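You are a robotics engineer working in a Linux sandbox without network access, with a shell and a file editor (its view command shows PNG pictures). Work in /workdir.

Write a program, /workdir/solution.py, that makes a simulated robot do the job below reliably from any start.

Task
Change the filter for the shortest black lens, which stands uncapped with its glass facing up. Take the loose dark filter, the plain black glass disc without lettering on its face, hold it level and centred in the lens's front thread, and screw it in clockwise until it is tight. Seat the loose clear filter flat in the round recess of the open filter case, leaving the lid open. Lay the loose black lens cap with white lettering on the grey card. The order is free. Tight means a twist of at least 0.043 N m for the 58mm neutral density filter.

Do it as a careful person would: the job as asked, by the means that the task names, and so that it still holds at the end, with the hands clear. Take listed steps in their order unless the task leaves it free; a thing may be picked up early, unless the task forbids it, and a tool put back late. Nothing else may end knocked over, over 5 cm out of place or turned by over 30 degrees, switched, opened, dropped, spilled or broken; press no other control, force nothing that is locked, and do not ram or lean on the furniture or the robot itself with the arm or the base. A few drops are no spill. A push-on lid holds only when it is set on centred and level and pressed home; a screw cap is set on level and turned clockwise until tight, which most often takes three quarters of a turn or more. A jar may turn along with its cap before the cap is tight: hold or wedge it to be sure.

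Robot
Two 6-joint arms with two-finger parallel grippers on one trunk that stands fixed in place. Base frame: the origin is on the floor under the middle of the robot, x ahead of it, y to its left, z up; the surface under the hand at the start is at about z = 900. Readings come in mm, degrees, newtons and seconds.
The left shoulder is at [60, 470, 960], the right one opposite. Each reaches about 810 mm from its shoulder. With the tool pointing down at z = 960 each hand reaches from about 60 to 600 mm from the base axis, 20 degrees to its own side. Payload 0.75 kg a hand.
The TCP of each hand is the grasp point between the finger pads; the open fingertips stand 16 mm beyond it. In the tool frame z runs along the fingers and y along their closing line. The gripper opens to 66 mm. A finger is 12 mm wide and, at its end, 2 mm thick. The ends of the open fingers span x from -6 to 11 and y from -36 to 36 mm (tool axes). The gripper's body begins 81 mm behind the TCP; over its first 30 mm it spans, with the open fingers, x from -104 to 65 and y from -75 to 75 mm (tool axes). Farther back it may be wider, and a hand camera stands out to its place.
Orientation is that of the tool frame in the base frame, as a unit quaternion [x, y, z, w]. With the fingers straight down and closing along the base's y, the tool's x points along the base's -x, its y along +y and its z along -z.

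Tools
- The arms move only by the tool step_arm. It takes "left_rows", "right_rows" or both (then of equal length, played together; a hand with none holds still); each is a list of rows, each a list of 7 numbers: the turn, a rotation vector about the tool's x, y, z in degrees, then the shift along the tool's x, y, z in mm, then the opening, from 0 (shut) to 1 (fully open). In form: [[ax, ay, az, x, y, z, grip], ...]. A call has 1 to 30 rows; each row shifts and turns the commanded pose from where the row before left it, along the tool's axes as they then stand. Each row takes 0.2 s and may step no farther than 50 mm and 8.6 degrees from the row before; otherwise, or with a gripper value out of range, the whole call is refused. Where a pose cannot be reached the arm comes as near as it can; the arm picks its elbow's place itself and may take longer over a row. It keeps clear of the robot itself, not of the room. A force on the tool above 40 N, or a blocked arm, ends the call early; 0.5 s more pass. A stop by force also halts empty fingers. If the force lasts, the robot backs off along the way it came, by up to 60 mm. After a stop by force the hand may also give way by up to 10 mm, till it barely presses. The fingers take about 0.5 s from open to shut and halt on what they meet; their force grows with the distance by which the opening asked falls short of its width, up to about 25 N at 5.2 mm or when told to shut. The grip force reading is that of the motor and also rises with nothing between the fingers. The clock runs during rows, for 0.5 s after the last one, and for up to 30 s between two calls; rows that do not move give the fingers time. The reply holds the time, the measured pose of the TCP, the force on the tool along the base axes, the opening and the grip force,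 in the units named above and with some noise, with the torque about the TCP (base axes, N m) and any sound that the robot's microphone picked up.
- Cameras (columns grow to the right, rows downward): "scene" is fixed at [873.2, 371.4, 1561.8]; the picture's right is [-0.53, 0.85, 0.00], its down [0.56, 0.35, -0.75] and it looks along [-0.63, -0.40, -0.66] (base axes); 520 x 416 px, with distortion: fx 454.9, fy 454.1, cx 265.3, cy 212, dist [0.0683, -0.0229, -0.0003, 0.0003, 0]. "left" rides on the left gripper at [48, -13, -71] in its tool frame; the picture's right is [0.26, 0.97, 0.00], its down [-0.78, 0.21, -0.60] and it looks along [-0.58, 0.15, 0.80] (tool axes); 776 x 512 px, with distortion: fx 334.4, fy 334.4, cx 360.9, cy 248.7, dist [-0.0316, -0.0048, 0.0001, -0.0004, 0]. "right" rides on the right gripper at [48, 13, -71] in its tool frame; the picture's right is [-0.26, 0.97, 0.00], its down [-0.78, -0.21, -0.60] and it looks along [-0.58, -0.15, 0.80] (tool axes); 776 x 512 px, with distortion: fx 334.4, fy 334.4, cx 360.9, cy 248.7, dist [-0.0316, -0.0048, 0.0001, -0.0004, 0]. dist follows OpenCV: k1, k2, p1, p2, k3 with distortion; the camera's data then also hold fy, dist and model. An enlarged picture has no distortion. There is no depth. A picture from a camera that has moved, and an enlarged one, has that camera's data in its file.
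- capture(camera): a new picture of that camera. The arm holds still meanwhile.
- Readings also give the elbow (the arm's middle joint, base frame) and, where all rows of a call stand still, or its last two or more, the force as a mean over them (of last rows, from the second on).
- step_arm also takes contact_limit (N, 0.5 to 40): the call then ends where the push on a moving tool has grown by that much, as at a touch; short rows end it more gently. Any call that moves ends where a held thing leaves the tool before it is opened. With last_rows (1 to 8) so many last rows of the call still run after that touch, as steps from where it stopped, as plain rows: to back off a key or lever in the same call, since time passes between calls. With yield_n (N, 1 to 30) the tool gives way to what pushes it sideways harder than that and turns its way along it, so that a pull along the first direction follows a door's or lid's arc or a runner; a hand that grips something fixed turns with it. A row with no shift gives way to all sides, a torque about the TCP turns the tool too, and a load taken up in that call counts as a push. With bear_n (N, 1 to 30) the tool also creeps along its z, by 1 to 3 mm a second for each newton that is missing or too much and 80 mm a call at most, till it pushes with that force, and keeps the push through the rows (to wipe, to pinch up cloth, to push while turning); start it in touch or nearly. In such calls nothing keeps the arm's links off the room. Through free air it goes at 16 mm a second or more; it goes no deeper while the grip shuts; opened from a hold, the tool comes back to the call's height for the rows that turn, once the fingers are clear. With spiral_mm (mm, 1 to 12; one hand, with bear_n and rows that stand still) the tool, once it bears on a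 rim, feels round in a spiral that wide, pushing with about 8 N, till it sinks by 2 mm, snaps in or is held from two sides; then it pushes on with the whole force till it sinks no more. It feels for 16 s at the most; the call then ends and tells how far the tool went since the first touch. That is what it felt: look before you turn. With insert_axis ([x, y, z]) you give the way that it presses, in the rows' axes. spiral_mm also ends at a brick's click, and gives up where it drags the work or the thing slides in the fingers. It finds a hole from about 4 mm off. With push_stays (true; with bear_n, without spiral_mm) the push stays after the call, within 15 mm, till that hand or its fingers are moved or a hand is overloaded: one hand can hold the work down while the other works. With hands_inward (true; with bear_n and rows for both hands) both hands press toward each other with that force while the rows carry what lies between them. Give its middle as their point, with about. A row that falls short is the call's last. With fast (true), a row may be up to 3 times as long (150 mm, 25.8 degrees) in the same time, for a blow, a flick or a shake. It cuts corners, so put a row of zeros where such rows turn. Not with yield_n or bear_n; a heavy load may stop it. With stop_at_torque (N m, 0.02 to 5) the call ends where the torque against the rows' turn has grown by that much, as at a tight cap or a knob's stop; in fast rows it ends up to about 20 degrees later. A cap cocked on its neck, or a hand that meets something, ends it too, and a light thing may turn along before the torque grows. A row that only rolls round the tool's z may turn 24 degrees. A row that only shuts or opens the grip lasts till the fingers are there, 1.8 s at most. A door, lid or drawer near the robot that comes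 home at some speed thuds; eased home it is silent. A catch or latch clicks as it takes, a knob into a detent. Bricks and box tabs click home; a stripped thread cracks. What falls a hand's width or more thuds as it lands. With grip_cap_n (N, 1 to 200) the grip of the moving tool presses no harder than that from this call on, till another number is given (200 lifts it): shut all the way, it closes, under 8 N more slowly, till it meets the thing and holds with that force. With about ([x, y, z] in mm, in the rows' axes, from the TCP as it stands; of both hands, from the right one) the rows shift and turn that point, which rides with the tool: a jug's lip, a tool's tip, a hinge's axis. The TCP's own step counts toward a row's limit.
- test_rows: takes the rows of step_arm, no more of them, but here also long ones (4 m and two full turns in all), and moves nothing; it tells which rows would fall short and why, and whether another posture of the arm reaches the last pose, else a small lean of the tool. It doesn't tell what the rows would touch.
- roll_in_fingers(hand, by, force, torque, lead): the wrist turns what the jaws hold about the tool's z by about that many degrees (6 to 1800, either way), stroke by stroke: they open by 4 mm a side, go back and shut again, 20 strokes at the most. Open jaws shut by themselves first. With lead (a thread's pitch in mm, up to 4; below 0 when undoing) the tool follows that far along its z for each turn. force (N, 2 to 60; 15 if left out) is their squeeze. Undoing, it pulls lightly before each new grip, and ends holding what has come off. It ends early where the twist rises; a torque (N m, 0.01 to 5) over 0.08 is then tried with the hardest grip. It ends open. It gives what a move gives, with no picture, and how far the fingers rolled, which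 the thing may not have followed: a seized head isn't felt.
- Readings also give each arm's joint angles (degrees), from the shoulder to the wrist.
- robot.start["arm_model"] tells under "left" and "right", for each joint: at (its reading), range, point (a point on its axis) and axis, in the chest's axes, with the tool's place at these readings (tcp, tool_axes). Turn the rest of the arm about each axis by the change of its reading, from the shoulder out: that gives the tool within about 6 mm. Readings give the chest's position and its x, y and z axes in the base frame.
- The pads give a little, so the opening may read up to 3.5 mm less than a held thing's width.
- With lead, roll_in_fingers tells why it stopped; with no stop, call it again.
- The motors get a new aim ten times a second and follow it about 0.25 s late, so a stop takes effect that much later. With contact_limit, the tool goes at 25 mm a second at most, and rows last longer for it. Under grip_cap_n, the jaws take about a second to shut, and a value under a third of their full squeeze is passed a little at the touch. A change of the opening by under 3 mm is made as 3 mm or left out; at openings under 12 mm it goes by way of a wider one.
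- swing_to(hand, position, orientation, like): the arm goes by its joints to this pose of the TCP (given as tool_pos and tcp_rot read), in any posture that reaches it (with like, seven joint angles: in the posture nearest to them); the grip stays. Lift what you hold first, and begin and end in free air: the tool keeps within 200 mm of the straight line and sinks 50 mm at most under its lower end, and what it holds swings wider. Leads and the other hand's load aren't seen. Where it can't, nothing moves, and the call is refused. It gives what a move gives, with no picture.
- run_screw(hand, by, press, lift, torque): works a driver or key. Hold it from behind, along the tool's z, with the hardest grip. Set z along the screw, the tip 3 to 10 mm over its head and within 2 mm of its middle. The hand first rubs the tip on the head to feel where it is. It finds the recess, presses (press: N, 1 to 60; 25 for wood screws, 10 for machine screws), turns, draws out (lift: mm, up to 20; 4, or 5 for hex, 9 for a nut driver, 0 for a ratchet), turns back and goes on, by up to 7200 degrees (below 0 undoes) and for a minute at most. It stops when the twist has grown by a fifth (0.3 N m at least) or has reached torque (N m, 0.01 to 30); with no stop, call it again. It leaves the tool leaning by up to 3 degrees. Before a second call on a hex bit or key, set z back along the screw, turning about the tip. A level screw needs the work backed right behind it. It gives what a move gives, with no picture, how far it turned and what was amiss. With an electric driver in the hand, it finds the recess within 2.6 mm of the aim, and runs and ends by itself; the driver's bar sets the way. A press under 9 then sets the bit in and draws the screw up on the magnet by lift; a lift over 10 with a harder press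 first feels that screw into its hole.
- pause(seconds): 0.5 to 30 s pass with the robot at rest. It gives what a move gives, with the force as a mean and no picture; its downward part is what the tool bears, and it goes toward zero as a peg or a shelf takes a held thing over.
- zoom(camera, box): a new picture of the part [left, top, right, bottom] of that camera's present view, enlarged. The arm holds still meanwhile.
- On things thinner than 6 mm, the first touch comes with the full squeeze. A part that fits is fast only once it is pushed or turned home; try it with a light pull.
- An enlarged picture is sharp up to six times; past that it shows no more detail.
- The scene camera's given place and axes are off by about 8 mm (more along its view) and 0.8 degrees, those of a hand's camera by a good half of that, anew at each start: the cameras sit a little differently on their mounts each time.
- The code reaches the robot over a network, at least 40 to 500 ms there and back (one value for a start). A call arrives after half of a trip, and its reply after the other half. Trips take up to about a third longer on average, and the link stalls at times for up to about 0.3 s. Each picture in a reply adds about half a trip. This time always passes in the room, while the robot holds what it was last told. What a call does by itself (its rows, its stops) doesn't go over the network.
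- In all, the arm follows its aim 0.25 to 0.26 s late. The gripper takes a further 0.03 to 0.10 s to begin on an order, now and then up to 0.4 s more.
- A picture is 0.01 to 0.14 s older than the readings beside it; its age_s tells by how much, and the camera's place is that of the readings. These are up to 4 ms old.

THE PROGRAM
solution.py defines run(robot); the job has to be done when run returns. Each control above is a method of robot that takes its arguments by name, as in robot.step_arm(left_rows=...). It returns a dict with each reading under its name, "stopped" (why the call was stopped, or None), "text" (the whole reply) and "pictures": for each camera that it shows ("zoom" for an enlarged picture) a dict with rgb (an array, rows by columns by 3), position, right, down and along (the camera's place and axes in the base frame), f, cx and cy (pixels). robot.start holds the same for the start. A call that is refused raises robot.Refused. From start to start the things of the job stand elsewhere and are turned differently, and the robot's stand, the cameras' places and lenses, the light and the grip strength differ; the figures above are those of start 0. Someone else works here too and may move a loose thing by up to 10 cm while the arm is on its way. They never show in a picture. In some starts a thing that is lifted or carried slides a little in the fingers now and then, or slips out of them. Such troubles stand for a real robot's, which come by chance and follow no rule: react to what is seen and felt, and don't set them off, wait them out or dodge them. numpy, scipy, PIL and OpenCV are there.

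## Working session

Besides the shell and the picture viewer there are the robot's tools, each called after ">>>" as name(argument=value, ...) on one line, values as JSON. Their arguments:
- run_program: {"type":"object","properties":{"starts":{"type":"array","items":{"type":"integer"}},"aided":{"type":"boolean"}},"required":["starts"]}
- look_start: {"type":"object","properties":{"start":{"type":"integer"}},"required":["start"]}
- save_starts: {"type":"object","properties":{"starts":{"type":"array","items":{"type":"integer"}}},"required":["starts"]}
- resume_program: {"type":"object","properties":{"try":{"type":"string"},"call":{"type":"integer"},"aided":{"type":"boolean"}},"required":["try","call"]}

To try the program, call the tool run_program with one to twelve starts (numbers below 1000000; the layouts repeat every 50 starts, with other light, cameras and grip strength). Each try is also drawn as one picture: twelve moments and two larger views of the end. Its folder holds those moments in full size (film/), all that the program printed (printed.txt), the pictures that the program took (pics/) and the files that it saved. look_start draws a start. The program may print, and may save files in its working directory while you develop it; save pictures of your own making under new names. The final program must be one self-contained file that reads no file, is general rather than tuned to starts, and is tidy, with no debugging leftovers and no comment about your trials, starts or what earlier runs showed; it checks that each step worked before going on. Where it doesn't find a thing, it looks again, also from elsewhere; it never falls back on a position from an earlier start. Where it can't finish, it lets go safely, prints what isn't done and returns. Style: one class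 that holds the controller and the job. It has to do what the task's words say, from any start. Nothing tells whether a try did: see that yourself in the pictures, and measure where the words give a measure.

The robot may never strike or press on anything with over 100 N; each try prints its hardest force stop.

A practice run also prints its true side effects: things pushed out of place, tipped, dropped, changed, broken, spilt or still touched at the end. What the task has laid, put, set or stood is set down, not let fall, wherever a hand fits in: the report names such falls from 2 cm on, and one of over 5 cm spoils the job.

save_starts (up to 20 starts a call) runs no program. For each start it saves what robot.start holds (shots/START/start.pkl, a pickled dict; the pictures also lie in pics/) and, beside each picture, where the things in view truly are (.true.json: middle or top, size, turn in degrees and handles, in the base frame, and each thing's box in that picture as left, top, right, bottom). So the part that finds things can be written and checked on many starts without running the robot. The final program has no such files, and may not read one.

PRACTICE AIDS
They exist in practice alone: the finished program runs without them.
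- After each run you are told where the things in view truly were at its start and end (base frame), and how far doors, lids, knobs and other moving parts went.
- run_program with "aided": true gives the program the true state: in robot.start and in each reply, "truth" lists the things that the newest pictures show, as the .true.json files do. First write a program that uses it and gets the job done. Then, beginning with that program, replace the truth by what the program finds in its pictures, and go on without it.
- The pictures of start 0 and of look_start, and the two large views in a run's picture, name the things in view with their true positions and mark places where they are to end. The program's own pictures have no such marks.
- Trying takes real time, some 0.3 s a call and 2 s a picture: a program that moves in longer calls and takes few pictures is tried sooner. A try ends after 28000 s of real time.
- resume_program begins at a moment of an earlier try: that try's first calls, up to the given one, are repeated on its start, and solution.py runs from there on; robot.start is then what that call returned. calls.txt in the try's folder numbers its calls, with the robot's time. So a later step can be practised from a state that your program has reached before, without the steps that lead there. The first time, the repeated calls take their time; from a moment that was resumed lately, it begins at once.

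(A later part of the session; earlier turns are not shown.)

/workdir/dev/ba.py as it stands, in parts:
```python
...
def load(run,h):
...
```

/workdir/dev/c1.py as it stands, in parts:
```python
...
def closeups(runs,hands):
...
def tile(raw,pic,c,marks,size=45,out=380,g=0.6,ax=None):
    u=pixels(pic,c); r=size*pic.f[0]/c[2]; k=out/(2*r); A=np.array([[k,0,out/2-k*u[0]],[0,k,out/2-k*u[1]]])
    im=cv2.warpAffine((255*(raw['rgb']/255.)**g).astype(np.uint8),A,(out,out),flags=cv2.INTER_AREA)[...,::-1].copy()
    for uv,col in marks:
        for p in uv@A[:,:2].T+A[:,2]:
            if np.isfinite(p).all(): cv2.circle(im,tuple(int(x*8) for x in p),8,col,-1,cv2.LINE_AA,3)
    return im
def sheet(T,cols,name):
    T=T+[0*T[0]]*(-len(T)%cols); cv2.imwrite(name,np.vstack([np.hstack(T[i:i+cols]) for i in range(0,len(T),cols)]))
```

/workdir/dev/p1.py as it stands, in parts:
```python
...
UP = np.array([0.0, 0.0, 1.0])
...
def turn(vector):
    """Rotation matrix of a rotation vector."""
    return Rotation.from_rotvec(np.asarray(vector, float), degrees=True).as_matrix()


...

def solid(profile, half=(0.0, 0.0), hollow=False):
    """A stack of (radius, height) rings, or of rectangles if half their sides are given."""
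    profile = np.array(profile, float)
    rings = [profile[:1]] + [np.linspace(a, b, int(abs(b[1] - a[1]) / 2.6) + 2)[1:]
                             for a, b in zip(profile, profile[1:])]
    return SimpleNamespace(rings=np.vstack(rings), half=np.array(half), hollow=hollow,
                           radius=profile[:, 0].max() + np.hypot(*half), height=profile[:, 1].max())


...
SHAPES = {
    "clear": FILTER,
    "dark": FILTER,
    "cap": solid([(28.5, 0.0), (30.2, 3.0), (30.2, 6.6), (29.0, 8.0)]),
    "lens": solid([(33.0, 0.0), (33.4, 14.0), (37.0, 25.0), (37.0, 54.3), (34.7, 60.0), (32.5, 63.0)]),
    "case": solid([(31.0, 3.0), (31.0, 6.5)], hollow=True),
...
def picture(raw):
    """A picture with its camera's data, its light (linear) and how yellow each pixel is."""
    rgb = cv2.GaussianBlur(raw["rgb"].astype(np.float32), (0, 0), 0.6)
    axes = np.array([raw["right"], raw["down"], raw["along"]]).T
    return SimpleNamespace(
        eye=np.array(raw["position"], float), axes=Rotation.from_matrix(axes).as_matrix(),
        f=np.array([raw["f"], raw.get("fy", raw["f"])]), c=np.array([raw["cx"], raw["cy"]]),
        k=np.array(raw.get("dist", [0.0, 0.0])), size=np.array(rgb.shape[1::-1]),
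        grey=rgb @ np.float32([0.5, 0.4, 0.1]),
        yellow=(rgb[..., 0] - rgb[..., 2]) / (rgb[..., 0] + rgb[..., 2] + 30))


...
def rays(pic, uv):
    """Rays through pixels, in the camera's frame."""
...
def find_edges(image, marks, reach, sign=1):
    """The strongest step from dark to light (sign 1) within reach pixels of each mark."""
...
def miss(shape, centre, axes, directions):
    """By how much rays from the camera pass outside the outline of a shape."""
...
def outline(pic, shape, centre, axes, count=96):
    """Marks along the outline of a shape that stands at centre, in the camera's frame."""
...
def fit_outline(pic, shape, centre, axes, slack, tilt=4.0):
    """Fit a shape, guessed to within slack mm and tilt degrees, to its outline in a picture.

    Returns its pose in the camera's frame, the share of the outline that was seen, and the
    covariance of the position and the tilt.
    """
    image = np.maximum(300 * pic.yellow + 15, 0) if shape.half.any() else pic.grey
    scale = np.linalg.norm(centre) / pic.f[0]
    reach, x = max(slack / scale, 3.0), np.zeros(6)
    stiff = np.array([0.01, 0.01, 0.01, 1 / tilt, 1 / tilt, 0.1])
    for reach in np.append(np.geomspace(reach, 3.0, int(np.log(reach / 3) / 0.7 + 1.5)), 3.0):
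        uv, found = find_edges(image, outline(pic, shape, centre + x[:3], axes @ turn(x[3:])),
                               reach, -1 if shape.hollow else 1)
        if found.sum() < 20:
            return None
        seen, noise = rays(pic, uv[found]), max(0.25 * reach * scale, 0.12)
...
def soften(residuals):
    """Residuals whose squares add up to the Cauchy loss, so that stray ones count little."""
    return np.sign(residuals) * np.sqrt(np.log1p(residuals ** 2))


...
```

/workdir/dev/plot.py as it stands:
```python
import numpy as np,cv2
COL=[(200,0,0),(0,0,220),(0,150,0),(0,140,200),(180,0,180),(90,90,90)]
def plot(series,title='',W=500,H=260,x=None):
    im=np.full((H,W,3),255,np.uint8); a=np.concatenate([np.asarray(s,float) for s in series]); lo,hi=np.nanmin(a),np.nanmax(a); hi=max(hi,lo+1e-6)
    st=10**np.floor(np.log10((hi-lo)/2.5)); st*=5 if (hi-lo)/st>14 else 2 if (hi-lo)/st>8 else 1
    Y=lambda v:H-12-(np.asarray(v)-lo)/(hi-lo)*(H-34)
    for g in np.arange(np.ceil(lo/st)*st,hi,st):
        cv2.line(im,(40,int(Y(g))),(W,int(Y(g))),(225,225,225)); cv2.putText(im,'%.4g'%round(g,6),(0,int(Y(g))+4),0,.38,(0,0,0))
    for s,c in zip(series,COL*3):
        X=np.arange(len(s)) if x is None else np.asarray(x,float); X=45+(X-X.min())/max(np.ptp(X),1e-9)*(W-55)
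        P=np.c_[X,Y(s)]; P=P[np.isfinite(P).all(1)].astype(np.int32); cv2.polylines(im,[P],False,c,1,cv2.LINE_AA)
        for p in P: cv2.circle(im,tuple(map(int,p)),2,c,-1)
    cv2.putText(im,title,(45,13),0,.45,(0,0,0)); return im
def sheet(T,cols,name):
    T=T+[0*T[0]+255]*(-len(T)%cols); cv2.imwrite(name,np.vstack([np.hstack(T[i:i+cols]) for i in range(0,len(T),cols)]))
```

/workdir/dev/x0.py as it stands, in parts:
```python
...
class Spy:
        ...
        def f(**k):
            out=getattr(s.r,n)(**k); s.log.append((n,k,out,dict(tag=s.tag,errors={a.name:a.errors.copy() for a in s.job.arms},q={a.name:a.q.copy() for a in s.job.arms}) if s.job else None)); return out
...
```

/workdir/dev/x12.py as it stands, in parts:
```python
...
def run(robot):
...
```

View /workdir/v/a.png

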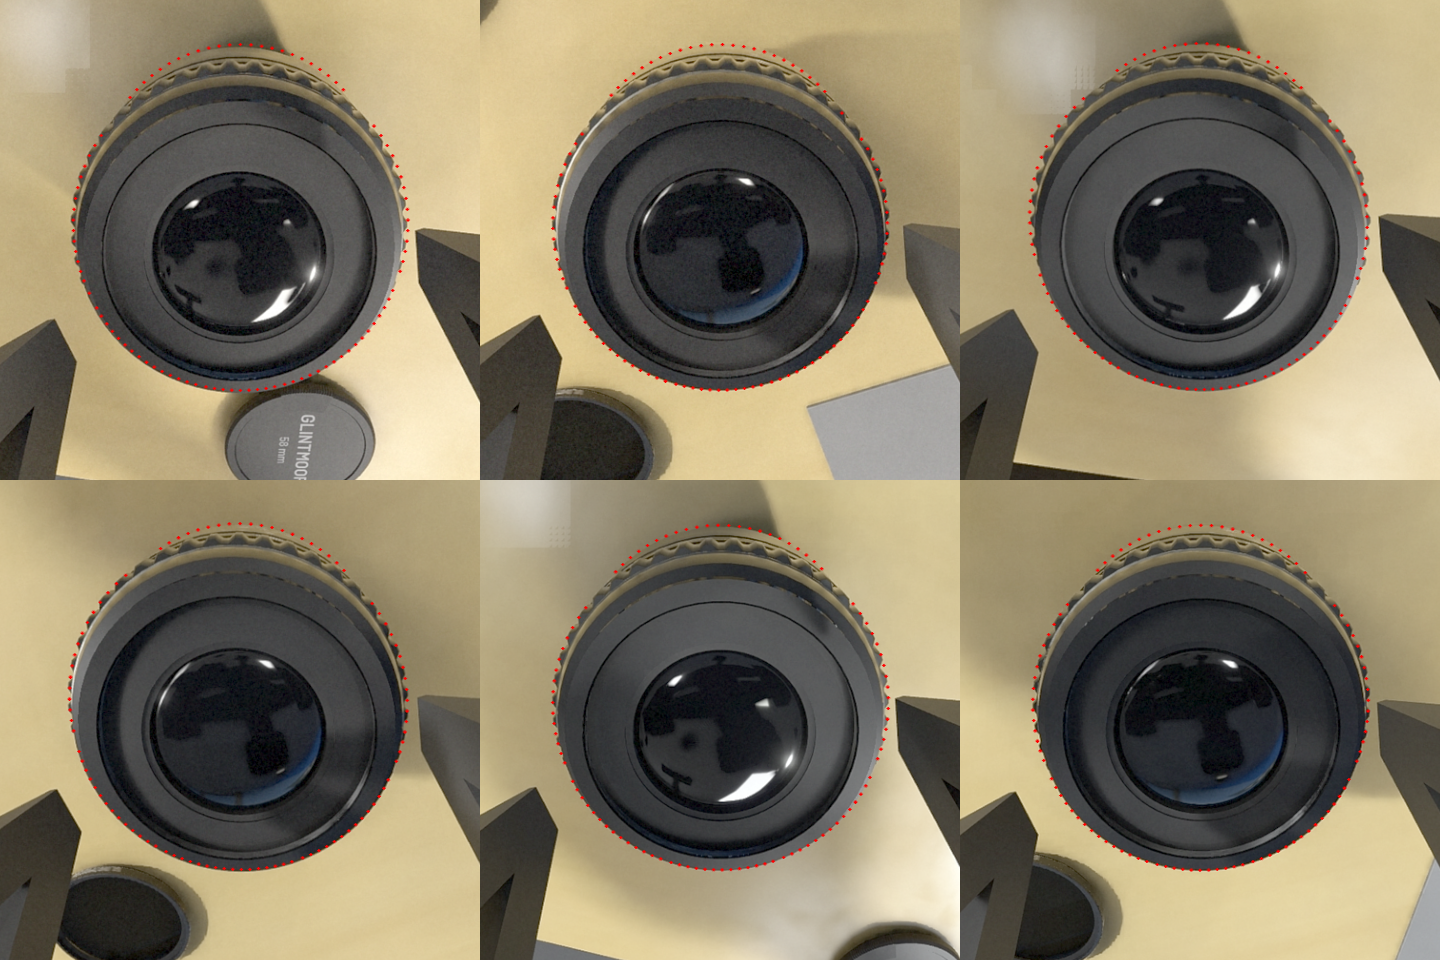

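>>> run_program(starts=[0,2,39], aided=true)

```text
start 0: the program ran to its end; ended at 247 s after 148 calls; force stops 0; side effects: none; picture: runs/020_start0/film.png
truly, at the start (base frame, mm): standard prime lens middle [380.0, -120.0, 936.0], turned -90.0 degrees; 58mm UV filter middle [405.0, 121.0, 903.0], turned 66.0 degrees; 58mm UV filter case top [511.0, 247.0, 903.0], turned -131.0 degrees; standard prime front cap middle [284.0, -168.0, 904.0], turned -169.0 degrees; plastic grey card middle [530.0, -71.0, 901.0], turned 84.0 degrees; standard lens focus ring middle [380.0, -120.0, 949.0], turned to 0.0 degrees (shut 0.0, open 110.0); standard prime rear cap middle [380.0, -120.0, 907.0], turned -90.0 degrees; 58mm neutral density filter middle [450.0, -220.0, 903.0], turned -90.0 degrees; 58mm UV filter case lid middle [451.0, 298.0, 905.0], turned to 175.0 degrees (shut 0.0, open 175.0); 58mm UV filter case middle [511.0, 247.0, 904.0], turned -131.0 degrees
truly, at the end (base frame, mm): standard prime lens middle [380.0, -120.0, 936.0], turned -90.0 degrees; 58mm UV filter middle [511.0, 241.0, 909.0], turned 70.0 degrees; 58mm UV filter case top [512.0, 245.0, 903.0], turned -130.0 degrees; standard prime front cap middle [284.0, -168.0, 904.0], turned -169.0 degrees; plastic grey card middle [530.0, -71.0, 901.0], turned 84.0 degrees; 58mm UV filter case middle [512.0, 245.0, 904.0], turned -130.0 degrees; 58mm UV filter case lid middle [452.0, 296.0, 905.0], turned to 175.0 degrees (shut 0.0, open 175.0); 58mm polarizing filter case lid middle [757.0, 38.0, 926.0], turned to -0.0 degrees (shut 0.0, open 175.0); 58mm polarizer ring middle [757.0, 37.0, 923.0], turned to 0.0 degrees (shut 0.0, open 360.0); 58mm polarizing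 filter middle [757.0, 37.0, 919.0], turned -28.0 degrees; 58mm polarizing filter case middle [757.0, 37.0, 917.0], turned -53.0 degrees; 82mm UV filter case lid middle [794.0, 35.0, 912.0], turned to -0.0 degrees (shut 0.0, open 175.0); 82mm UV filter middle [794.0, 35.0, 906.0], turned -93.0 degrees; 82mm UV filter case middle [794.0, 35.0, 903.0], turned -58.0 degrees; standard lens focus ring middle [380.0, -120.0, 949.0], turned to 0.0 degrees (shut 0.0, open 110.0); standard prime rear cap middle [380.0, -120.0, 907.0], turned -90.0 degrees
truly, parts that move: standard lens focus ring turns from 0 (shut) to 110 (open) degrees: 0 at the start, 0 to 0 on the way, 0 at the end; 58mm UV filter case lid turns from 0 (shut) to 175 (open) degrees: 175 at the start, 172.2 to 175 on the way, 175 at the end; 58mm polarizing filter case lid turns from 0 (shut) to 175 (open) degrees: -0 at the start, -0 to -0 on the way, -0 at the end; 58mm polarizer ring turns from 0 (shut) to 360 (open) degrees: 0 at the start, 0 to 0 on the way, 0 at the end; 82mm UV filter case lid turns from 0 (shut) to 175 (open) degrees: -0 at the start, -0 to -0 on the way, -0 at the end
hover [0, 0, 0] [510.9 247.4 913. ] Fz -6.6 gap 58.7 [511.0, 247.0, 912.0] [909.0, 916.0] 0 case [511.0, 247.0, 904.0]
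down [511.  246.7 907.1] Fz 11.5 gap 58.5 [511.0, 247.0, 906.0] [903.0, 910.0] 0 case [511.0, 247.0, 903.0]
open [510.9 247.1 907. ] Fz 2.2 gap 62.4 [511.0, 246.0, 907.0] [903.0, 910.0] 0 case [511.0, 247.0, 904.0]
up [510.6 247.5 923.3] Fz -9.8 gap 66.0 [511.0, 246.0, 907.0] [903.0, 910.0] 0 case [511.0, 246.0, 904.0]
hover [1, 0, 0] [512.1 246.2 912.9] Fz 1.0 gap 58.7 [512.0, 246.0, 912.0] [908.0, 915.0] 0 case [511.0, 246.0, 904.0]
down [511.9 245.1 908.1] Fz 8.9 gap 58.0 [512.0, 245.0, 907.0] [903.0, 911.0] 1 case [511.0, 246.0, 903.0]
open [512.1 245.2 908.4] Fz -1.4 gap 66.0 [512.0, 245.0, 907.0] [903.0, 911.0] 1 case [511.0, 246.0, 904.0]
up [512.6 246.  924.5] Fz -9.6 gap 66.0 [512.0, 245.0, 907.0] [903.0, 911.0] 1 case [511.0, 246.0, 904.0]
hover [0, 1.6, 0] [511.2 247.5 913.1] Fz -10.3 gap 58.7 [511.0, 248.0, 913.0] [908.0, 917.0] 1 case [512.0, 246.0, 904.0]
down [510.6 247.1 908.1] Fz 10.3 gap 58.7 [510.0, 247.0, 908.0] [903.0, 914.0] 4 case [512.0, 246.0, 903.0]
open [510.6 247.2 908.1] Fz -1.4 gap 66.0 [510.0, 247.0, 908.0] [903.0, 914.0] 4 case [512.0, 246.0, 904.0]
up [511.1 247.  924.8] Fz -9.5 gap 66.0 [510.0, 247.0, 908.0] [903.0, 914.0] 4 case [512.0, 246.0, 904.0]
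hover [-2.2, 0, 0] [509.5 245.9 912.9] Fz 1.6 gap 58.8 [509.0, 246.0, 914.0] [907.0, 920.0] 4 case [514.0, 247.0, 904.0]
down [509.3 245.9 907.3] Fz 6.3 gap 58.8 [509.0, 246.0, 909.0] [902.0, 916.0] 4 case [514.0, 247.0, 904.0]
open [510.1 246.4 907.7] Fz -1.0 gap 66.0 [508.0, 244.0, 909.0] [902.0, 915.0] 4 case [512.0, 245.0, 904.0]
up [510.3 245.7 924.6] Fz -10.4 gap 66.0 [508.0, 244.0, 909.0] [902.0, 915.0] 4 case [512.0, 245.0, 904.0]
hover [0, -3, 0] [512.  241.9 912.7] Fz 4.5 gap 58.1 [513.0, 241.0, 917.0] [908.0, 925.0] 7 case [514.0, 247.0, 904.0]
down [512.1 242.2 907.7] Fz 7.9 gap 58.1 [513.0, 241.0, 912.0] [903.0, 920.0] 7 case [514.0, 247.0, 904.0]
open [512.6 242.6 907.8] Fz -4.8 gap 66.0 [511.0, 241.0, 909.0] [903.0, 915.0] 4 case [512.0, 245.0, 904.0]
up [512.6 242.3 925.3] Fz -9.5 gap 66.0 [511.0, 241.0, 909.0] [903.0, 915.0] 4 case [512.0, 245.0, 904.0]

start 2: the program ran to its end; ended at 107 s after 50 calls; force stops 0; side effects: none; picture: runs/020_start2/film.png
truly, at the start (base frame, mm): standard prime lens middle [430.0, -70.0, 936.0], turned -90.0 degrees; 58mm UV filter middle [443.0, 137.0, 903.0], turned -108.0 degrees; 58mm UV filter case top [473.0, 300.0, 903.0], turned -77.0 degrees; standard prime front cap middle [422.0, -235.0, 904.0], turned 11.0 degrees; plastic grey card middle [603.0, 124.0, 901.0], turned -97.0 degrees; standard lens focus ring middle [430.0, -70.0, 949.0], turned to 0.0 degrees (shut 0.0, open 110.0); standard prime rear cap middle [430.0, -70.0, 907.0], turned -90.0 degrees; 58mm UV filter case lid middle [396.0, 282.0, 905.0], turned to 175.0 degrees (shut 0.0, open 175.0); 58mm neutral density filter middle [500.0, -170.0, 903.0], turned -90.0 degrees; 58mm UV filter case middle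 [473.0, 300.0, 904.0], turned -77.0 degrees
truly, at the end (base frame, mm): standard prime lens middle [430.0, -70.0, 936.0], turned -90.0 degrees; 58mm UV filter middle [443.0, 137.0, 903.0], turned -108.0 degrees; 58mm UV filter case top [473.0, 300.0, 903.0], turned -77.0 degrees; standard prime front cap middle [422.0, -235.0, 904.0], turned 11.0 degrees; plastic grey card middle [603.0, 124.0, 901.0], turned -97.0 degrees; 58mm UV filter case lid middle [396.0, 282.0, 905.0], turned to 175.0 degrees (shut 0.0, open 175.0); 58mm UV filter case middle [473.0, 300.0, 904.0], turned -77.0 degrees; 58mm neutral density filter middle [500.0, -170.0, 903.0], turned -90.0 degrees
truly, parts that move: standard lens focus ring turns from 0 (shut) to 110 (open) degrees: 0 at the start, 0 to 0 on the way, 0 at the end; 58mm UV filter case lid turns from 0 (shut) to 175 (open) degrees: 175 at the start, 175 to 175 on the way, 175 at the end; 58mm polarizing filter case lid turns from 0 (shut) to 175 (open) degrees: -0 at the start, -0 to -0 on the way, -0 at the end; 58mm polarizer ring turns from 0 (shut) to 360 (open) degrees: 0 at the start, 0 to 0 on the way, 0 at the end; 58mm neutral density filter case lid turns from 0 (shut) to 175 (open) degrees: -0 at the start, -0 to -0 on the way, -0 at the end; 82mm UV filter case lid turns from 0 (shut) to 175 (open) degrees: -0 at the start, -0 to -0 on the way, -0 at the end

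start 39: the program ran to its end; ended at 116 s after 52 calls; force stops 0; side effects: none; picture: runs/020_start39/film.png
truly, at the start (base frame, mm): standard prime lens middle [380.0, -120.0, 936.0], turned -90.0 degrees; 58mm UV filter middle [408.0, 113.0, 903.0], turned 126.0 degrees; 58mm UV filter case top [430.0, 346.0, 903.0], turned -130.0 degrees; standard prime front cap middle [375.0, -224.0, 904.0], turned -123.0 degrees; plastic grey card middle [535.0, -65.0, 901.0], turned 49.0 degrees; standard lens focus ring middle [380.0, -120.0, 949.0], turned to 0.0 degrees (shut 0.0, open 110.0); standard prime rear cap middle [380.0, -120.0, 907.0], turned -90.0 degrees; 58mm neutral density filter middle [450.0, -220.0, 903.0], turned -90.0 degrees; 58mm UV filter case middle [430.0, 346.0, 904.0], turned -130.0 degrees; 58mm UV filter case lid middle [370.0, 397.0, 905.0], turned to 175.0 degrees (shut 0.0, open 175.0)
truly, at the end (base frame, mm): standard prime lens middle [380.0, -120.0, 936.0], turned -90.0 degrees; 58mm UV filter middle [408.0, 113.0, 903.0], turned 126.0 degrees; 58mm UV filter case top [430.0, 346.0, 903.0], turned -130.0 degrees; standard prime front cap middle [375.0, -224.0, 904.0], turned -123.0 degrees; plastic grey card middle [535.0, -65.0, 901.0], turned 49.0 degrees; 58mm UV filter case lid middle [370.0, 397.0, 905.0], turned to 175.0 degrees (shut 0.0, open 175.0); 58mm UV filter case middle [430.0, 346.0, 904.0], turned -130.0 degrees; 58mm neutral density filter middle [450.0, -220.0, 903.0], turned -90.0 degrees; standard prime focus switch middle [385.0, -158.0, 931.0], slid to 0.0 (shut 0.0, open 4.0); standard lens focus ring middle [380.0, -120.0, 949.0], turned to 0.0 degrees (shut 0.0,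 open 110.0); standard prime rear cap middle [380.0, -120.0, 907.0], turned -90.0 degrees
truly, parts that move: standard lens focus ring turns from 0 (shut) to 110 (open) degrees: 0 at the start, 0 to 0 on the way, 0 at the end; 58mm UV filter case lid turns from 0 (shut) to 175 (open) degrees: 175 at the start, 175 to 175 on the way, 175 at the end; 58mm polarizing filter case lid turns from 0 (shut) to 175 (open) degrees: -0 at the start, -0 to -0 on the way, -0 at the end; 58mm polarizer ring turns from 0 (shut) to 360 (open) degrees: 0 at the start, 0 to 0 on the way, 0 at the end; 82mm UV filter case lid turns from 0 (shut) to 175 (open) degrees: -0 at the start, -0 to -0 on the way, -0 at the end; standard prime focus switch slides from 0 (shut) to 4 (open) mm: 0 at the start, 0 to 0 on the way, 0 at the end
```

```bash
cd /workdir/dev; cat > c3.py <<'E'
exec(open('c1.py').read())
V=closeups(['020_start%d'%s for s in (0,2,39)],['left']); pickle.dump(V,open('close_l.pkl','wb'))
T=[]
S=[v for v in V if v.kind=='seat']
N=[v for v in V if v.kind=='near' and v.name=='case']
for v in [N[0],N[5],S[0],S[3],S[7],S[11]]:
    pic=picture(v.raw); c=(v.P-v.eye)@v.ax
    T.append(tile(v.raw,pic,c+5*v.ax[2],[(outline(pic,SHAPES['case'],c,v.ax.T)[0][::4],(0,0,255))],46,500,0.7))
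sheet(T,3,'../v/a.png')
E
python3 c3.py
```

```text
(no output)
```

View /workdir/v/a.png

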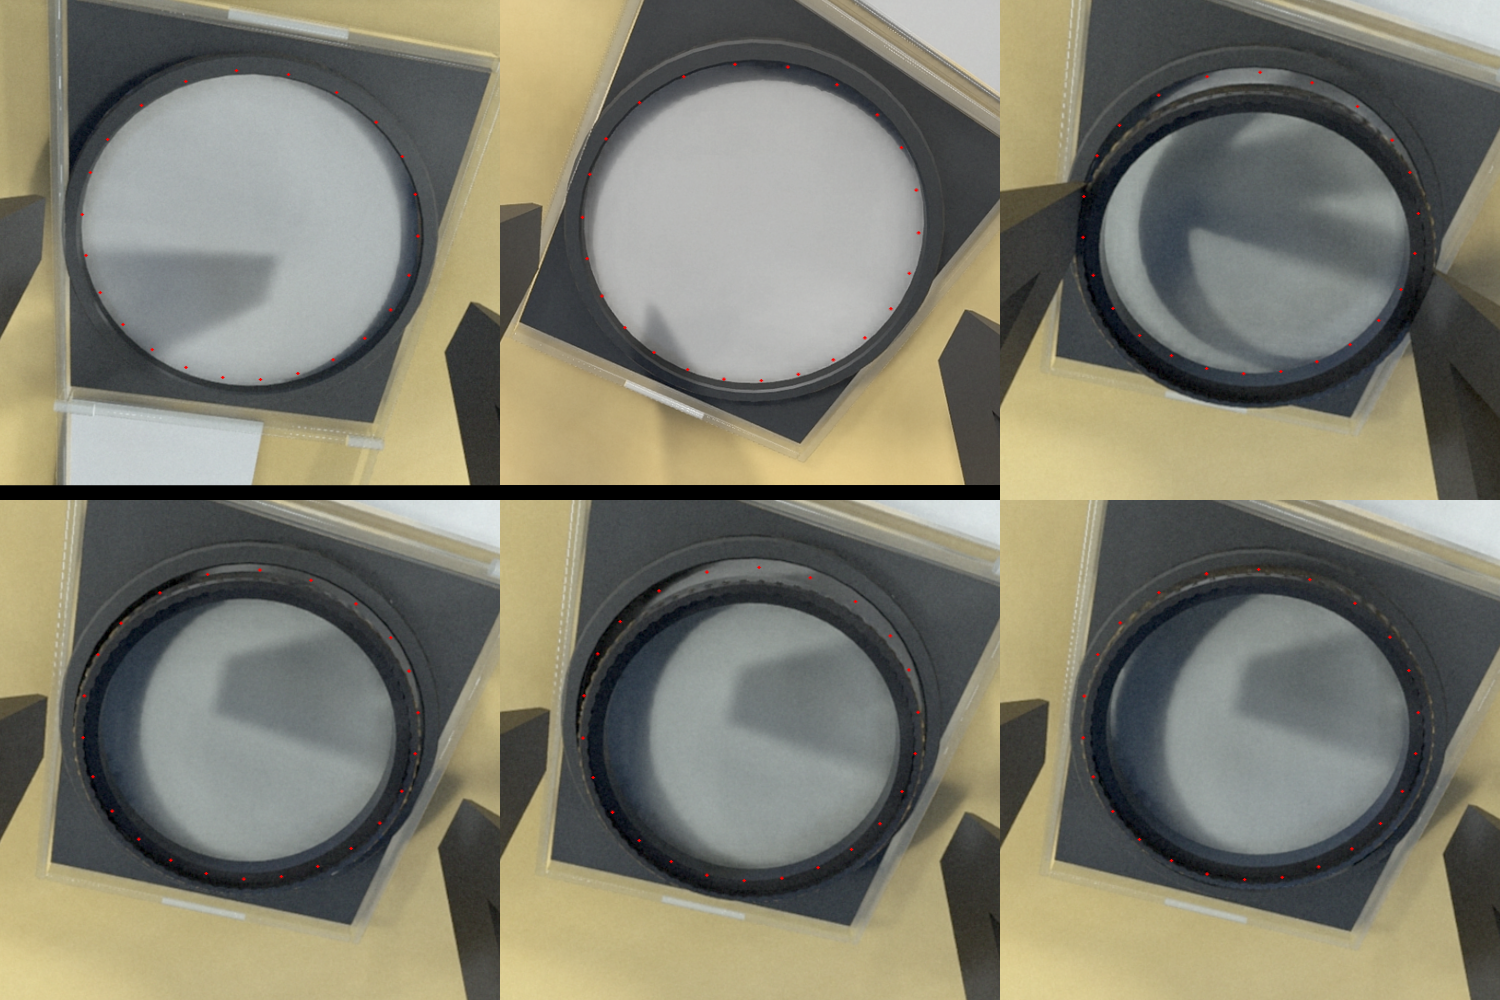

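```bash
cd /workdir/dev; cat > c4.py <<'E'
exec(open('c1.py').read())
V=pickle.load(open('close_r.pkl','rb'))+pickle.load(open('close_l.pkl','rb'))
T=[]
for n,I in (('dark',(0,1,5,10)),('clear',(0,2,5,9)),('cap',(0,1,3,6))):
  N=[v for v in V if v.kind=='near' and v.name==n]
  for i in I:
    v=N[i]; pic=picture(v.raw); c=(v.P-v.eye)@v.ax
    T.append(tile(v.raw,pic,c+5*v.ax[2],[(outline(pic,SHAPES[n],c,v.ax.T)[0][::4],(0,0,255))],36,400,0.7))
sheet(T,4,'../v/a.png')
E
python3 c4.py
```

```text
(no output)
```

View /workdir/v/a.png

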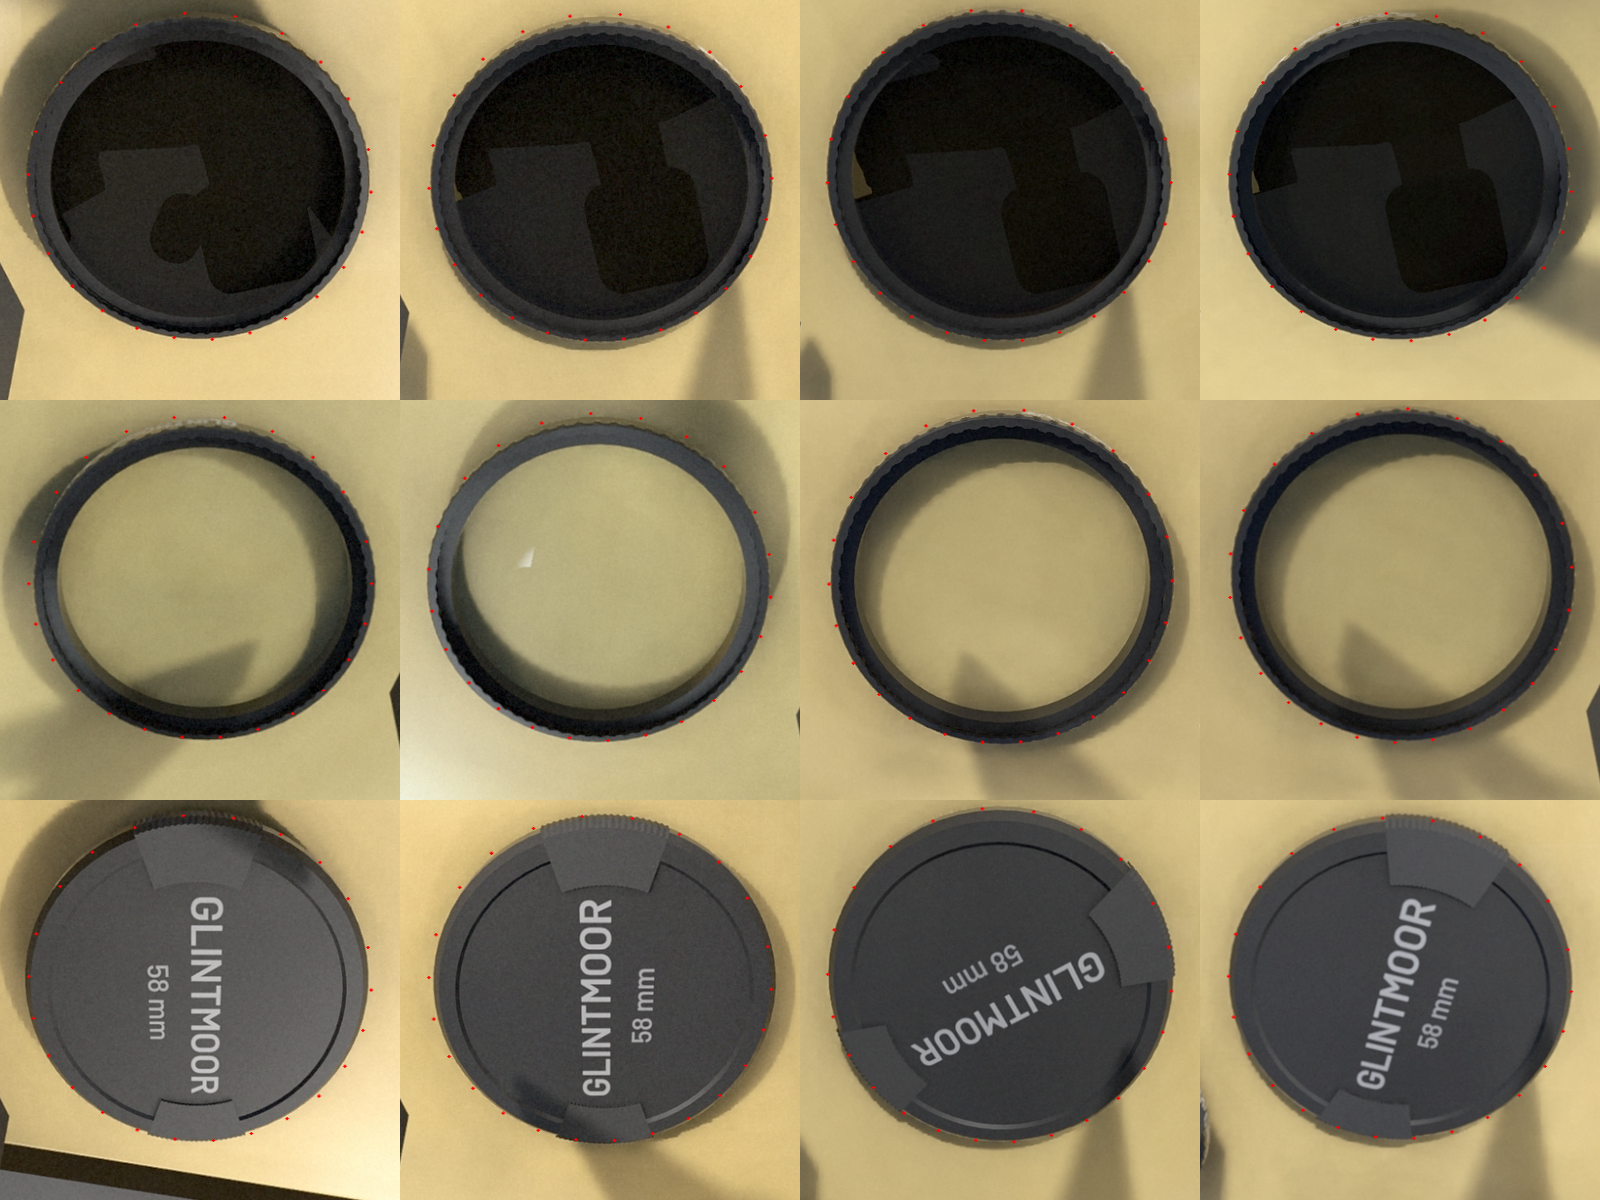

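```bash
cd /workdir/dev; cat > c5.py <<'E'
exec(open('c1.py').read())
from plot import plot, sheet as psheet
V=pickle.load(open('close_r.pkl','rb'))+pickle.load(open('close_l.pkl','rb'))
def mixpic(raw,k):
    pic=picture(raw); rgb=cv2.GaussianBlur(raw['rgb'].astype(np.float32),(0,0),0.6); pic.grey=np.maximum((rgb[...,0]-k*rgb[...,2])/(1-0.55*k),0); return pic
S={'dark':solid([(30,6.9),(30,6.9)]),'clear':solid([(30,6.9),(30,6.9)]),'cap':solid([(30,7),(30,7)]),'lens':solid([(32.5,63),(32.5,63)])}
T=[]
for n in S:
  for kind,k in (('near',0),('near',.7),('mid',.7)):
    R=[]
    for v in V:
        if v.name!=n or v.kind!=(kind if n!='lens' else 'near'): continue
        pic=mixpic(v.raw,k); c=(v.P-v.eye)@v.ax; az=np.degrees(np.arctan2(*(v.eye-v.P)[1::-1])); A=v.ax.T@turn([0,0,az-180])
        sc=np.linalg.norm(c+A[:,2]*S[n].height)/pic.f[0]
        uv,ok=find_edges(pic.grey,outline(pic,S[n],c,A,120),(2.2 if n!='lens' else 4.5)/sc); d=rays(pic,uv)
        m=lambda x:miss(S[n],c+A@[x[0],x[1],0],A,d)
        far=np.abs(np.arange(120)-59.5)>20
        x=least_squares(lambda x:soften((m(x)[ok&far]-x[2])/.2),[0,0,0]).x if n!='lens' else [0,0,0]
        r=m(x); r[~ok]=np.nan; R.append(r)
    R=np.clip(R,-1.5,2 if n!='lens' else 5); T.append(plot(list(np.nanpercentile(R,[10,50,90],axis=0)),f'{n} {kind} k={k}',x=np.arange(120)*3))
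psheet(T,3,'../v/a.png')
E
python3 c5.py
```

```text
(no output)
```

View /workdir/v/a.png

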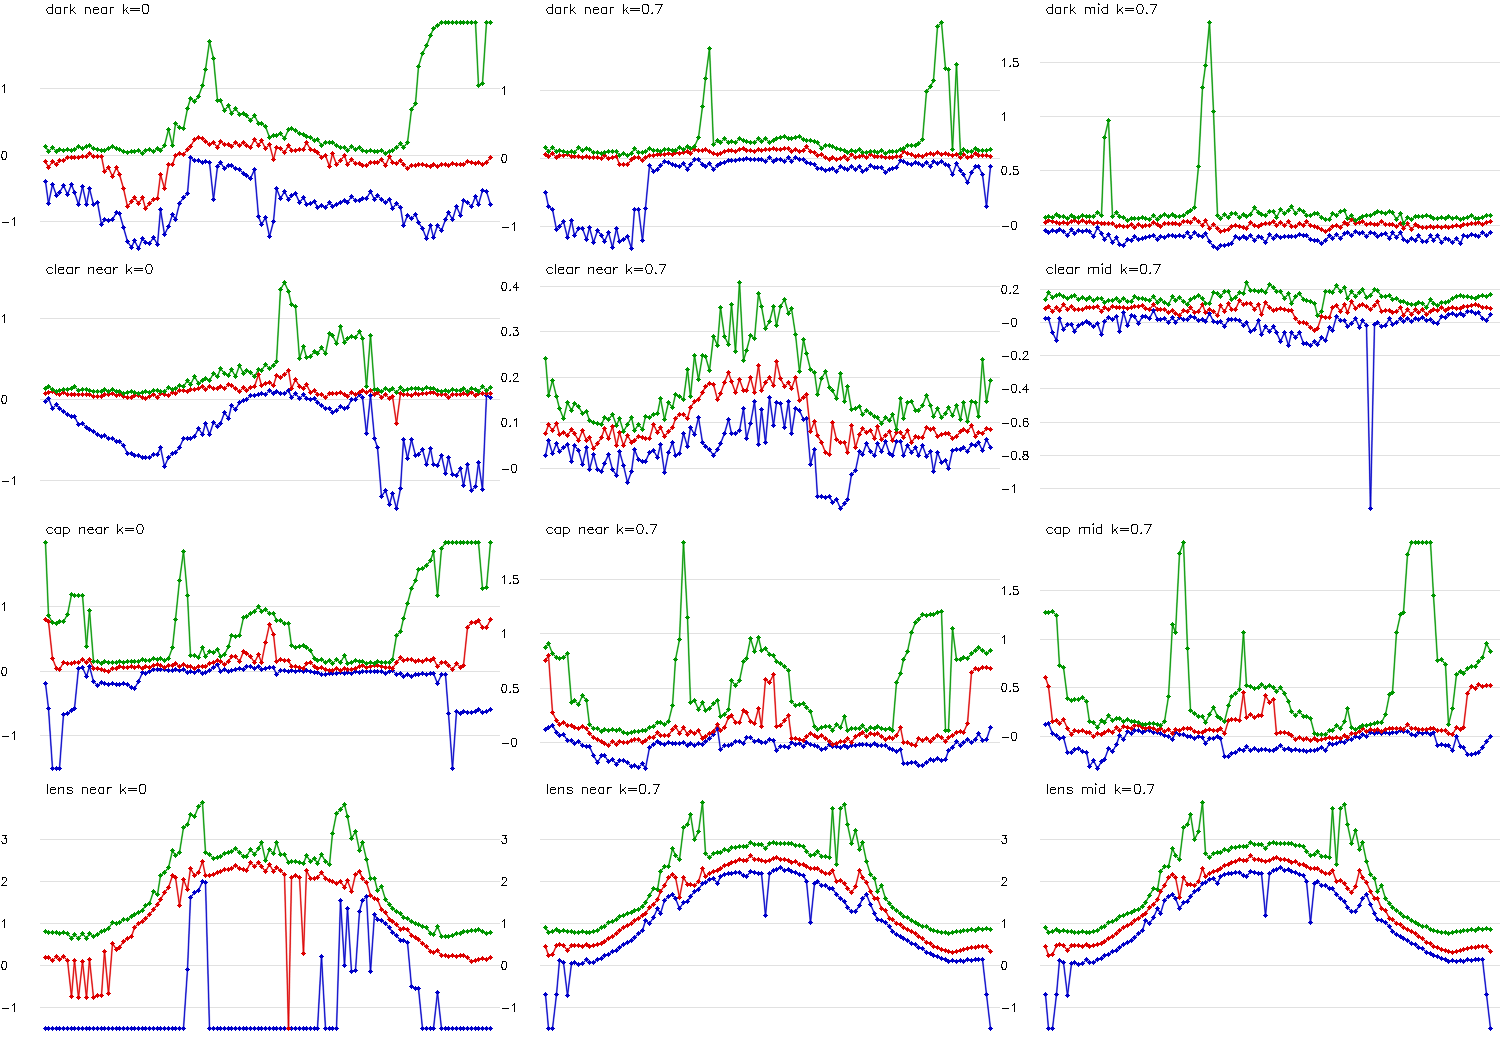

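```bash
cd /workdir/dev; python3 - <<'E'
s=open('p1.py').read()
s=s.replace("""        grey=rgb @ np.float32([0.5, 0.4, 0.1]),
""","""        grey=rgb @ np.float32([0.5, 0.4, 0.1]), warm=np.maximum(rgb @ np.float32([1.6, 0.0, -1.12]), 0),
""")
s=s.replace('''def solid(profile, half=(0.0, 0.0), hollow=False):''','''def solid(profile, half=(0.0, 0.0), hollow=False, channel="warm"):''')
s=s.replace("half=np.array(half), hollow=hollow,","half=np.array(half), hollow=hollow, channel=channel,")
s=s.replace("    image = np.maximum(300 * pic.yellow + 15, 0) if shape.half.any() else pic.grey\n","    image = getattr(pic, shape.channel)\n")
s=s.replace("scale = np.linalg.norm(centre) / pic.f[0]","scale = np.linalg.norm(centre + axes[:, 2] * shape.height) / pic.f[0]")
open('p1.py','w').write(s)
E
cat > c6.py <<'E'
exec(open('c1.py').read())
from plot import plot, sheet as psheet
V=pickle.load(open('close_r.pkl','rb'))+pickle.load(open('close_l.pkl','rb'))
YAW={0:-131,2:-77,39:-130}
def ev(n,S,kind,show=True,tilt=4):
    R=[];P=[]
    for v in V:
        if v.name!=n or v.kind!=kind: continue
        pic=picture(v.raw); c=(v.P-v.eye)@v.ax; az=np.degrees(np.arctan2(*(v.eye-v.P)[1::-1])); Z=turn([0,0,az-180]); A=v.ax.T@Z
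        if n=='case': A=v.ax.T@turn([0,0,YAW[int(v.run.split('start')[1])]])
        f=fit_outline(pic,S,c,A,3,tilt)
        if f is None: print('none'); continue
        top=v.eye+v.ax@(f.centre+f.axes[:,2]*S.height)-v.P-UP*S.height
        R.append(np.r_[top@Z,np.degrees((v.ax@f.axes[:,2])@Z)[:2],f.share])
        uv,ok=find_edges(getattr(pic,S.channel),outline(pic,S,f.centre,f.axes),8,-1 if S.hollow else 1); r=miss(S,f.centre,f.axes,rays(pic,uv)); r[~ok]=np.nan; P.append(r)
    R=np.array(R); print(n,kind,len(R),'med',np.median(R,0),'sd',R.std(0),'min share %.2f'%R[:,5].min())
    T.append(plot(list(np.nanpercentile(np.clip(P,-1,1),[10,50,90],axis=0)),f'{n} {kind}'))
    return R
T=[]
ring=lambda r,z,**k:solid([(r,z),(r,z)],**k)
if __name__=='__main__':
  for kind in ('near','mid'):
    ev('dark',ring(30.05,6.75),kind); ev('clear',ring(30.05,6.75),kind); ev('cap',ring(30.05,7),kind)
    ev('case',ring(0,3,half=(33.5,37)),kind); ev('clear',solid([(26.2,1),(26.2,5)],hollow=True),kind)
  ev('lens',ring(34.65,60.7),'near')
  psheet(T,3,'../v/a.png')
E
python3 c6.py
```

```text
dark near 16 med [-0.06 -0.07 -0.12 -0.39  0.1   0.99] sd [0.33 0.33 0.67 0.72 1.06 0.11] min share 0.67
clear near 12 med [ 0.18  0.2   0.23 -0.27  0.17  1.  ] sd [0.41 0.46 0.09 0.19 0.22 0.  ] min share 0.99
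cap near 7 med [-0.67  0.09 -0.07 -0.39  0.14  0.8 ] sd [0.16 0.39 0.37 0.57 0.34 0.05] min share 0.72
case near 12 med [0.53 0.11 0.28 0.01 0.05 0.78] sd [0.47 0.47 0.29 0.35 0.29 0.05] min share 0.69
clear near 12 med [-0.27  0.23  0.77  0.72 -0.14  0.7 ] sd [0.32 0.43 0.63 0.29 0.87 0.07] min share 0.59
dark mid 16 med [ 0.18  0.04 -0.14  0.05 -0.12  1.  ] sd [0.34 0.31 0.39 0.41 0.34 0.01] min share 0.96
clear mid 12 med [ 0.18  0.33  0.35 -0.    0.08  1.  ] sd [0.55 0.44 0.24 0.29 0.33 0.01] min share 0.98
cap mid 7 med [-0.32  0.5   0.01 -0.36  0.4   0.79] sd [0.27 0.37 0.47 1.35 0.93 0.06] min share 0.73
case mid 12 med [ 0.58  0.16 -0.1  -0.07  0.18  0.85] sd [0.5  0.43 0.28 0.29 0.33 0.02] min share 0.80
clear mid 12 med [-0.42  0.35  4.62 -1.69  0.02  1.  ] sd [0.53 0.44 0.21 0.29 0.15 0.03] min share 0.91
lens near 16 med [-0.04  0.06 -0.26 -0.7  -0.06  0.92] sd [0.27 0.26 0.18 0.16 0.14 0.03] min share 0.82
```

View /workdir/v/a.png

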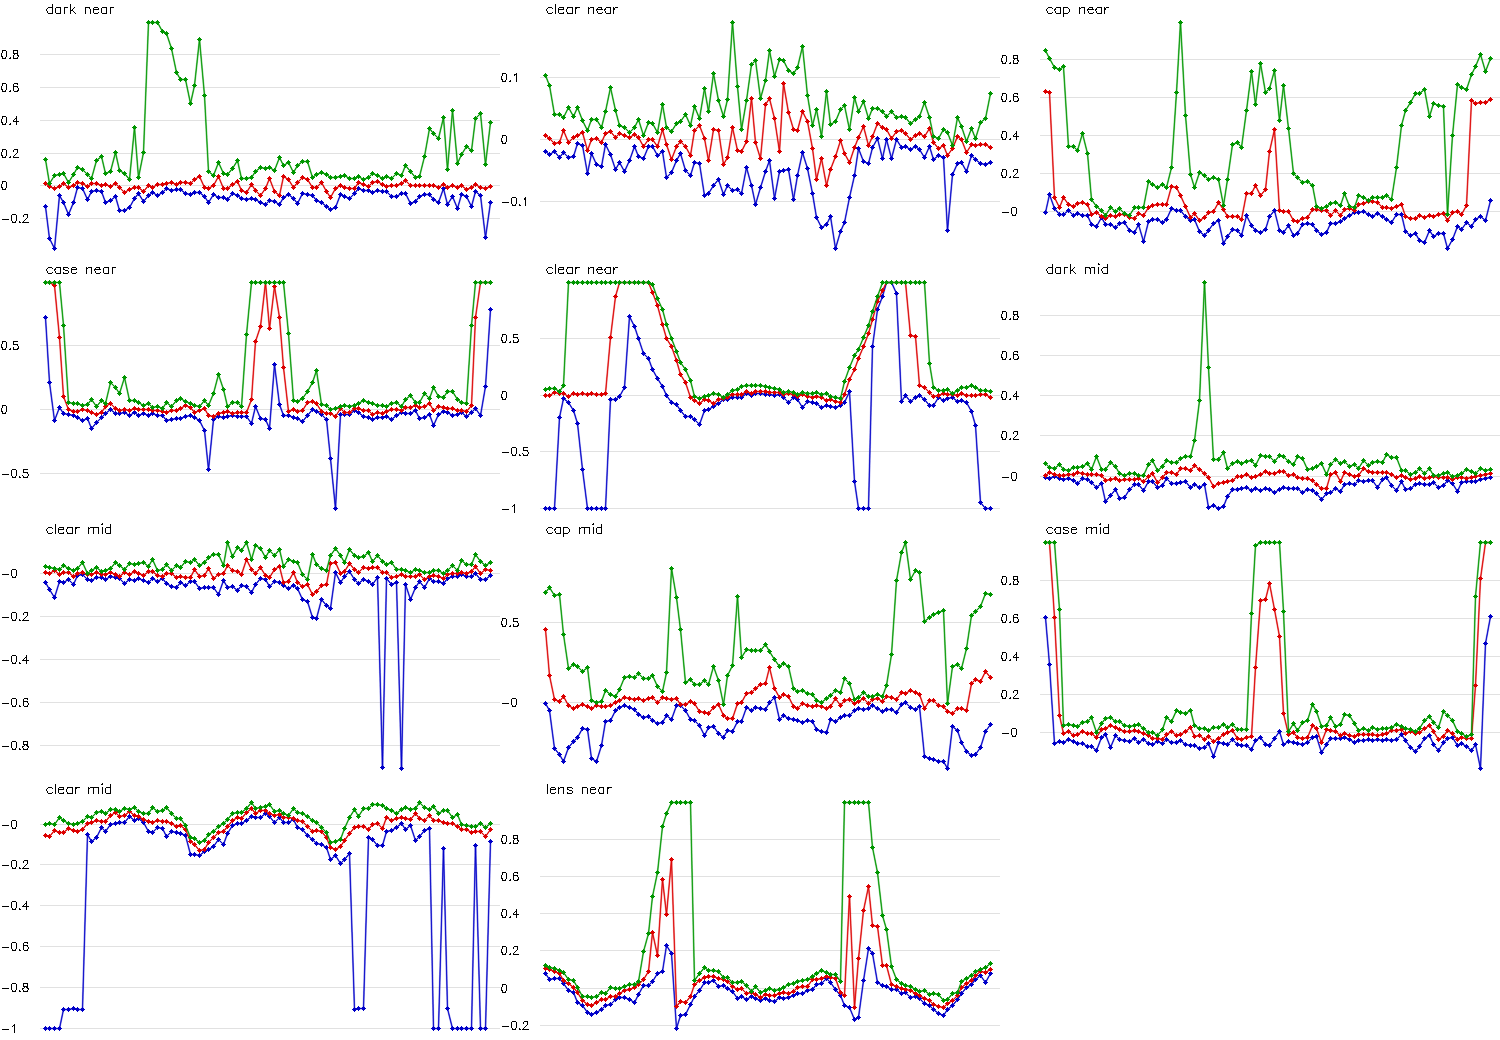

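```bash
cd /workdir/dev; cat > c7.py <<'E'
exec(open('c6.py').read().split("if __name__")[0])
def shapefit(n,make,p0,kinds=('near','mid')):
    p=np.array(p0,float); W=[v for v in V if v.name==n and v.kind in kinds]; X=np.zeros((len(W),2)); pics=[picture(v.raw) for v in W]
    for reach in (1.5,.8,.5):
        S=make(p); D=[]
        for v,pic,x in zip(W,pics,X):
            c=(v.P+[*x,0]-v.eye)@v.ax; sc=np.linalg.norm(c)/pic.f[0]
            uv,ok=find_edges(getattr(pic,S.channel),outline(pic,S,c,v.ax.T),max(reach/sc,3),-1 if S.hollow else 1); D.append(rays(pic,uv[ok]))
        def f(y):
            S=make(y[:len(p)]); Y=y[len(p):].reshape(-1,2)
            return np.concatenate([soften(miss(S,(v.P+[*x,0]-v.eye)@v.ax,v.ax.T,d)/(reach/5)) for v,x,d in zip(W,Y,D)]+[Y.ravel()/.4*3])
        y=least_squares(f,np.r_[p,X.ravel()],max_nfev=30).x; p=y[:len(p)]; X=y[len(p):].reshape(-1,2)
    print(n,p); return make(p)
def two(p,**k):
    S=solid([(0,0),(0,0)],**k); S.rings=np.array(p).reshape(-1,2); S.radius=S.rings[:,0].max(); S.height=S.rings[:,1].max(); return S
S=shapefit('lens',two,[34.7,60,32.7,63]); ev('lens',S,'near')
S=shapefit('clear',lambda p:two(p,hollow=True),[26.9,0.5,26.9,5]); ev('clear',S,'near'); ev('clear',S,'mid')
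S=shapefit('clear',two,[30.05,6.75]); ev('clear',S,'near'); ev('clear',S,'mid')
S=shapefit('dark',two,[30.05,6.75])
p0=picture
for k,off in ((.7,0),(.8,0),(.9,0),(.7,20),(.8,20),(.9,10)):
    def picture(raw):
        pic=p0(raw); rgb=cv2.GaussianBlur(raw['rgb'].astype(np.float32),(0,0),0.6); pic.warm=np.maximum((rgb[...,0]-k*rgb[...,2])/(1-0.55*k),0)+off; return pic
    print(k,off); ev('dark',S,'near')
psheet(T,3,'../v/a.png')
E
python3 c7.py
```

```text
lens [34.66 60.59 32.19 64.14]
lens near 16 med [-0.06  0.06 -0.02 -0.08 -0.05  0.92] sd [0.26 0.26 0.19 0.06 0.13 0.03] min share 0.82
clear [ 35.21 -13.45  26.31   5.04]
clear near 12 med [ 0.1   0.2  -0.06 -0.41  0.04  0.76] sd [0.39 0.43 0.09 0.51 0.24 0.04] min share 0.71
clear mid 12 med [0.1  0.34 0.05 0.09 0.06 1.  ] sd [0.54 0.44 0.19 0.25 0.15 0.03] min share 0.91
clear [29.99  7.33]
clear near 12 med [ 0.08  0.2  -0.14 -0.27  0.18  1.  ] sd [0.4  0.46 0.09 0.19 0.22 0.  ] min share 0.99
clear mid 12 med [ 0.09  0.33  0.11 -0.    0.08  1.  ] sd [0.55 0.44 0.24 0.29 0.33 0.01] min share 0.98
dark [29.96  7.22]
0.7 0
dark near 16 med [-0.21 -0.07 -0.27 -0.38  0.1   0.99] sd [0.33 0.33 0.67 0.74 1.06 0.12] min share 0.66
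0.8 0
dark near 16 med [-0.21  0.07 -0.06 -0.35 -0.11  0.99] sd [0.25 0.33 0.46 0.23 0.72 0.06] min share 0.76
0.9 0
dark near 16 med [-0.21  0.07 -0.05 -0.32 -0.09  0.99] sd [0.27 0.31 0.3  0.17 0.19 0.01] min share 0.96
0.7 20
dark near 16 med [-0.22 -0.07 -0.2  -0.46  0.17  0.98] sd [0.34 0.34 0.87 0.84 1.45 0.13] min share 0.61
0.8 20
dark near 16 med [-0.18  0.08 -0.09 -0.26 -0.09  0.99] sd [0.28 0.32 0.32 0.21 0.22 0.02] min share 0.96
0.9 10
dark near 16 med [-0.18  0.08 -0.09 -0.31 -0.1   0.99] sd [0.28 0.32 0.31 0.18 0.21 0.01] min share 0.96
```

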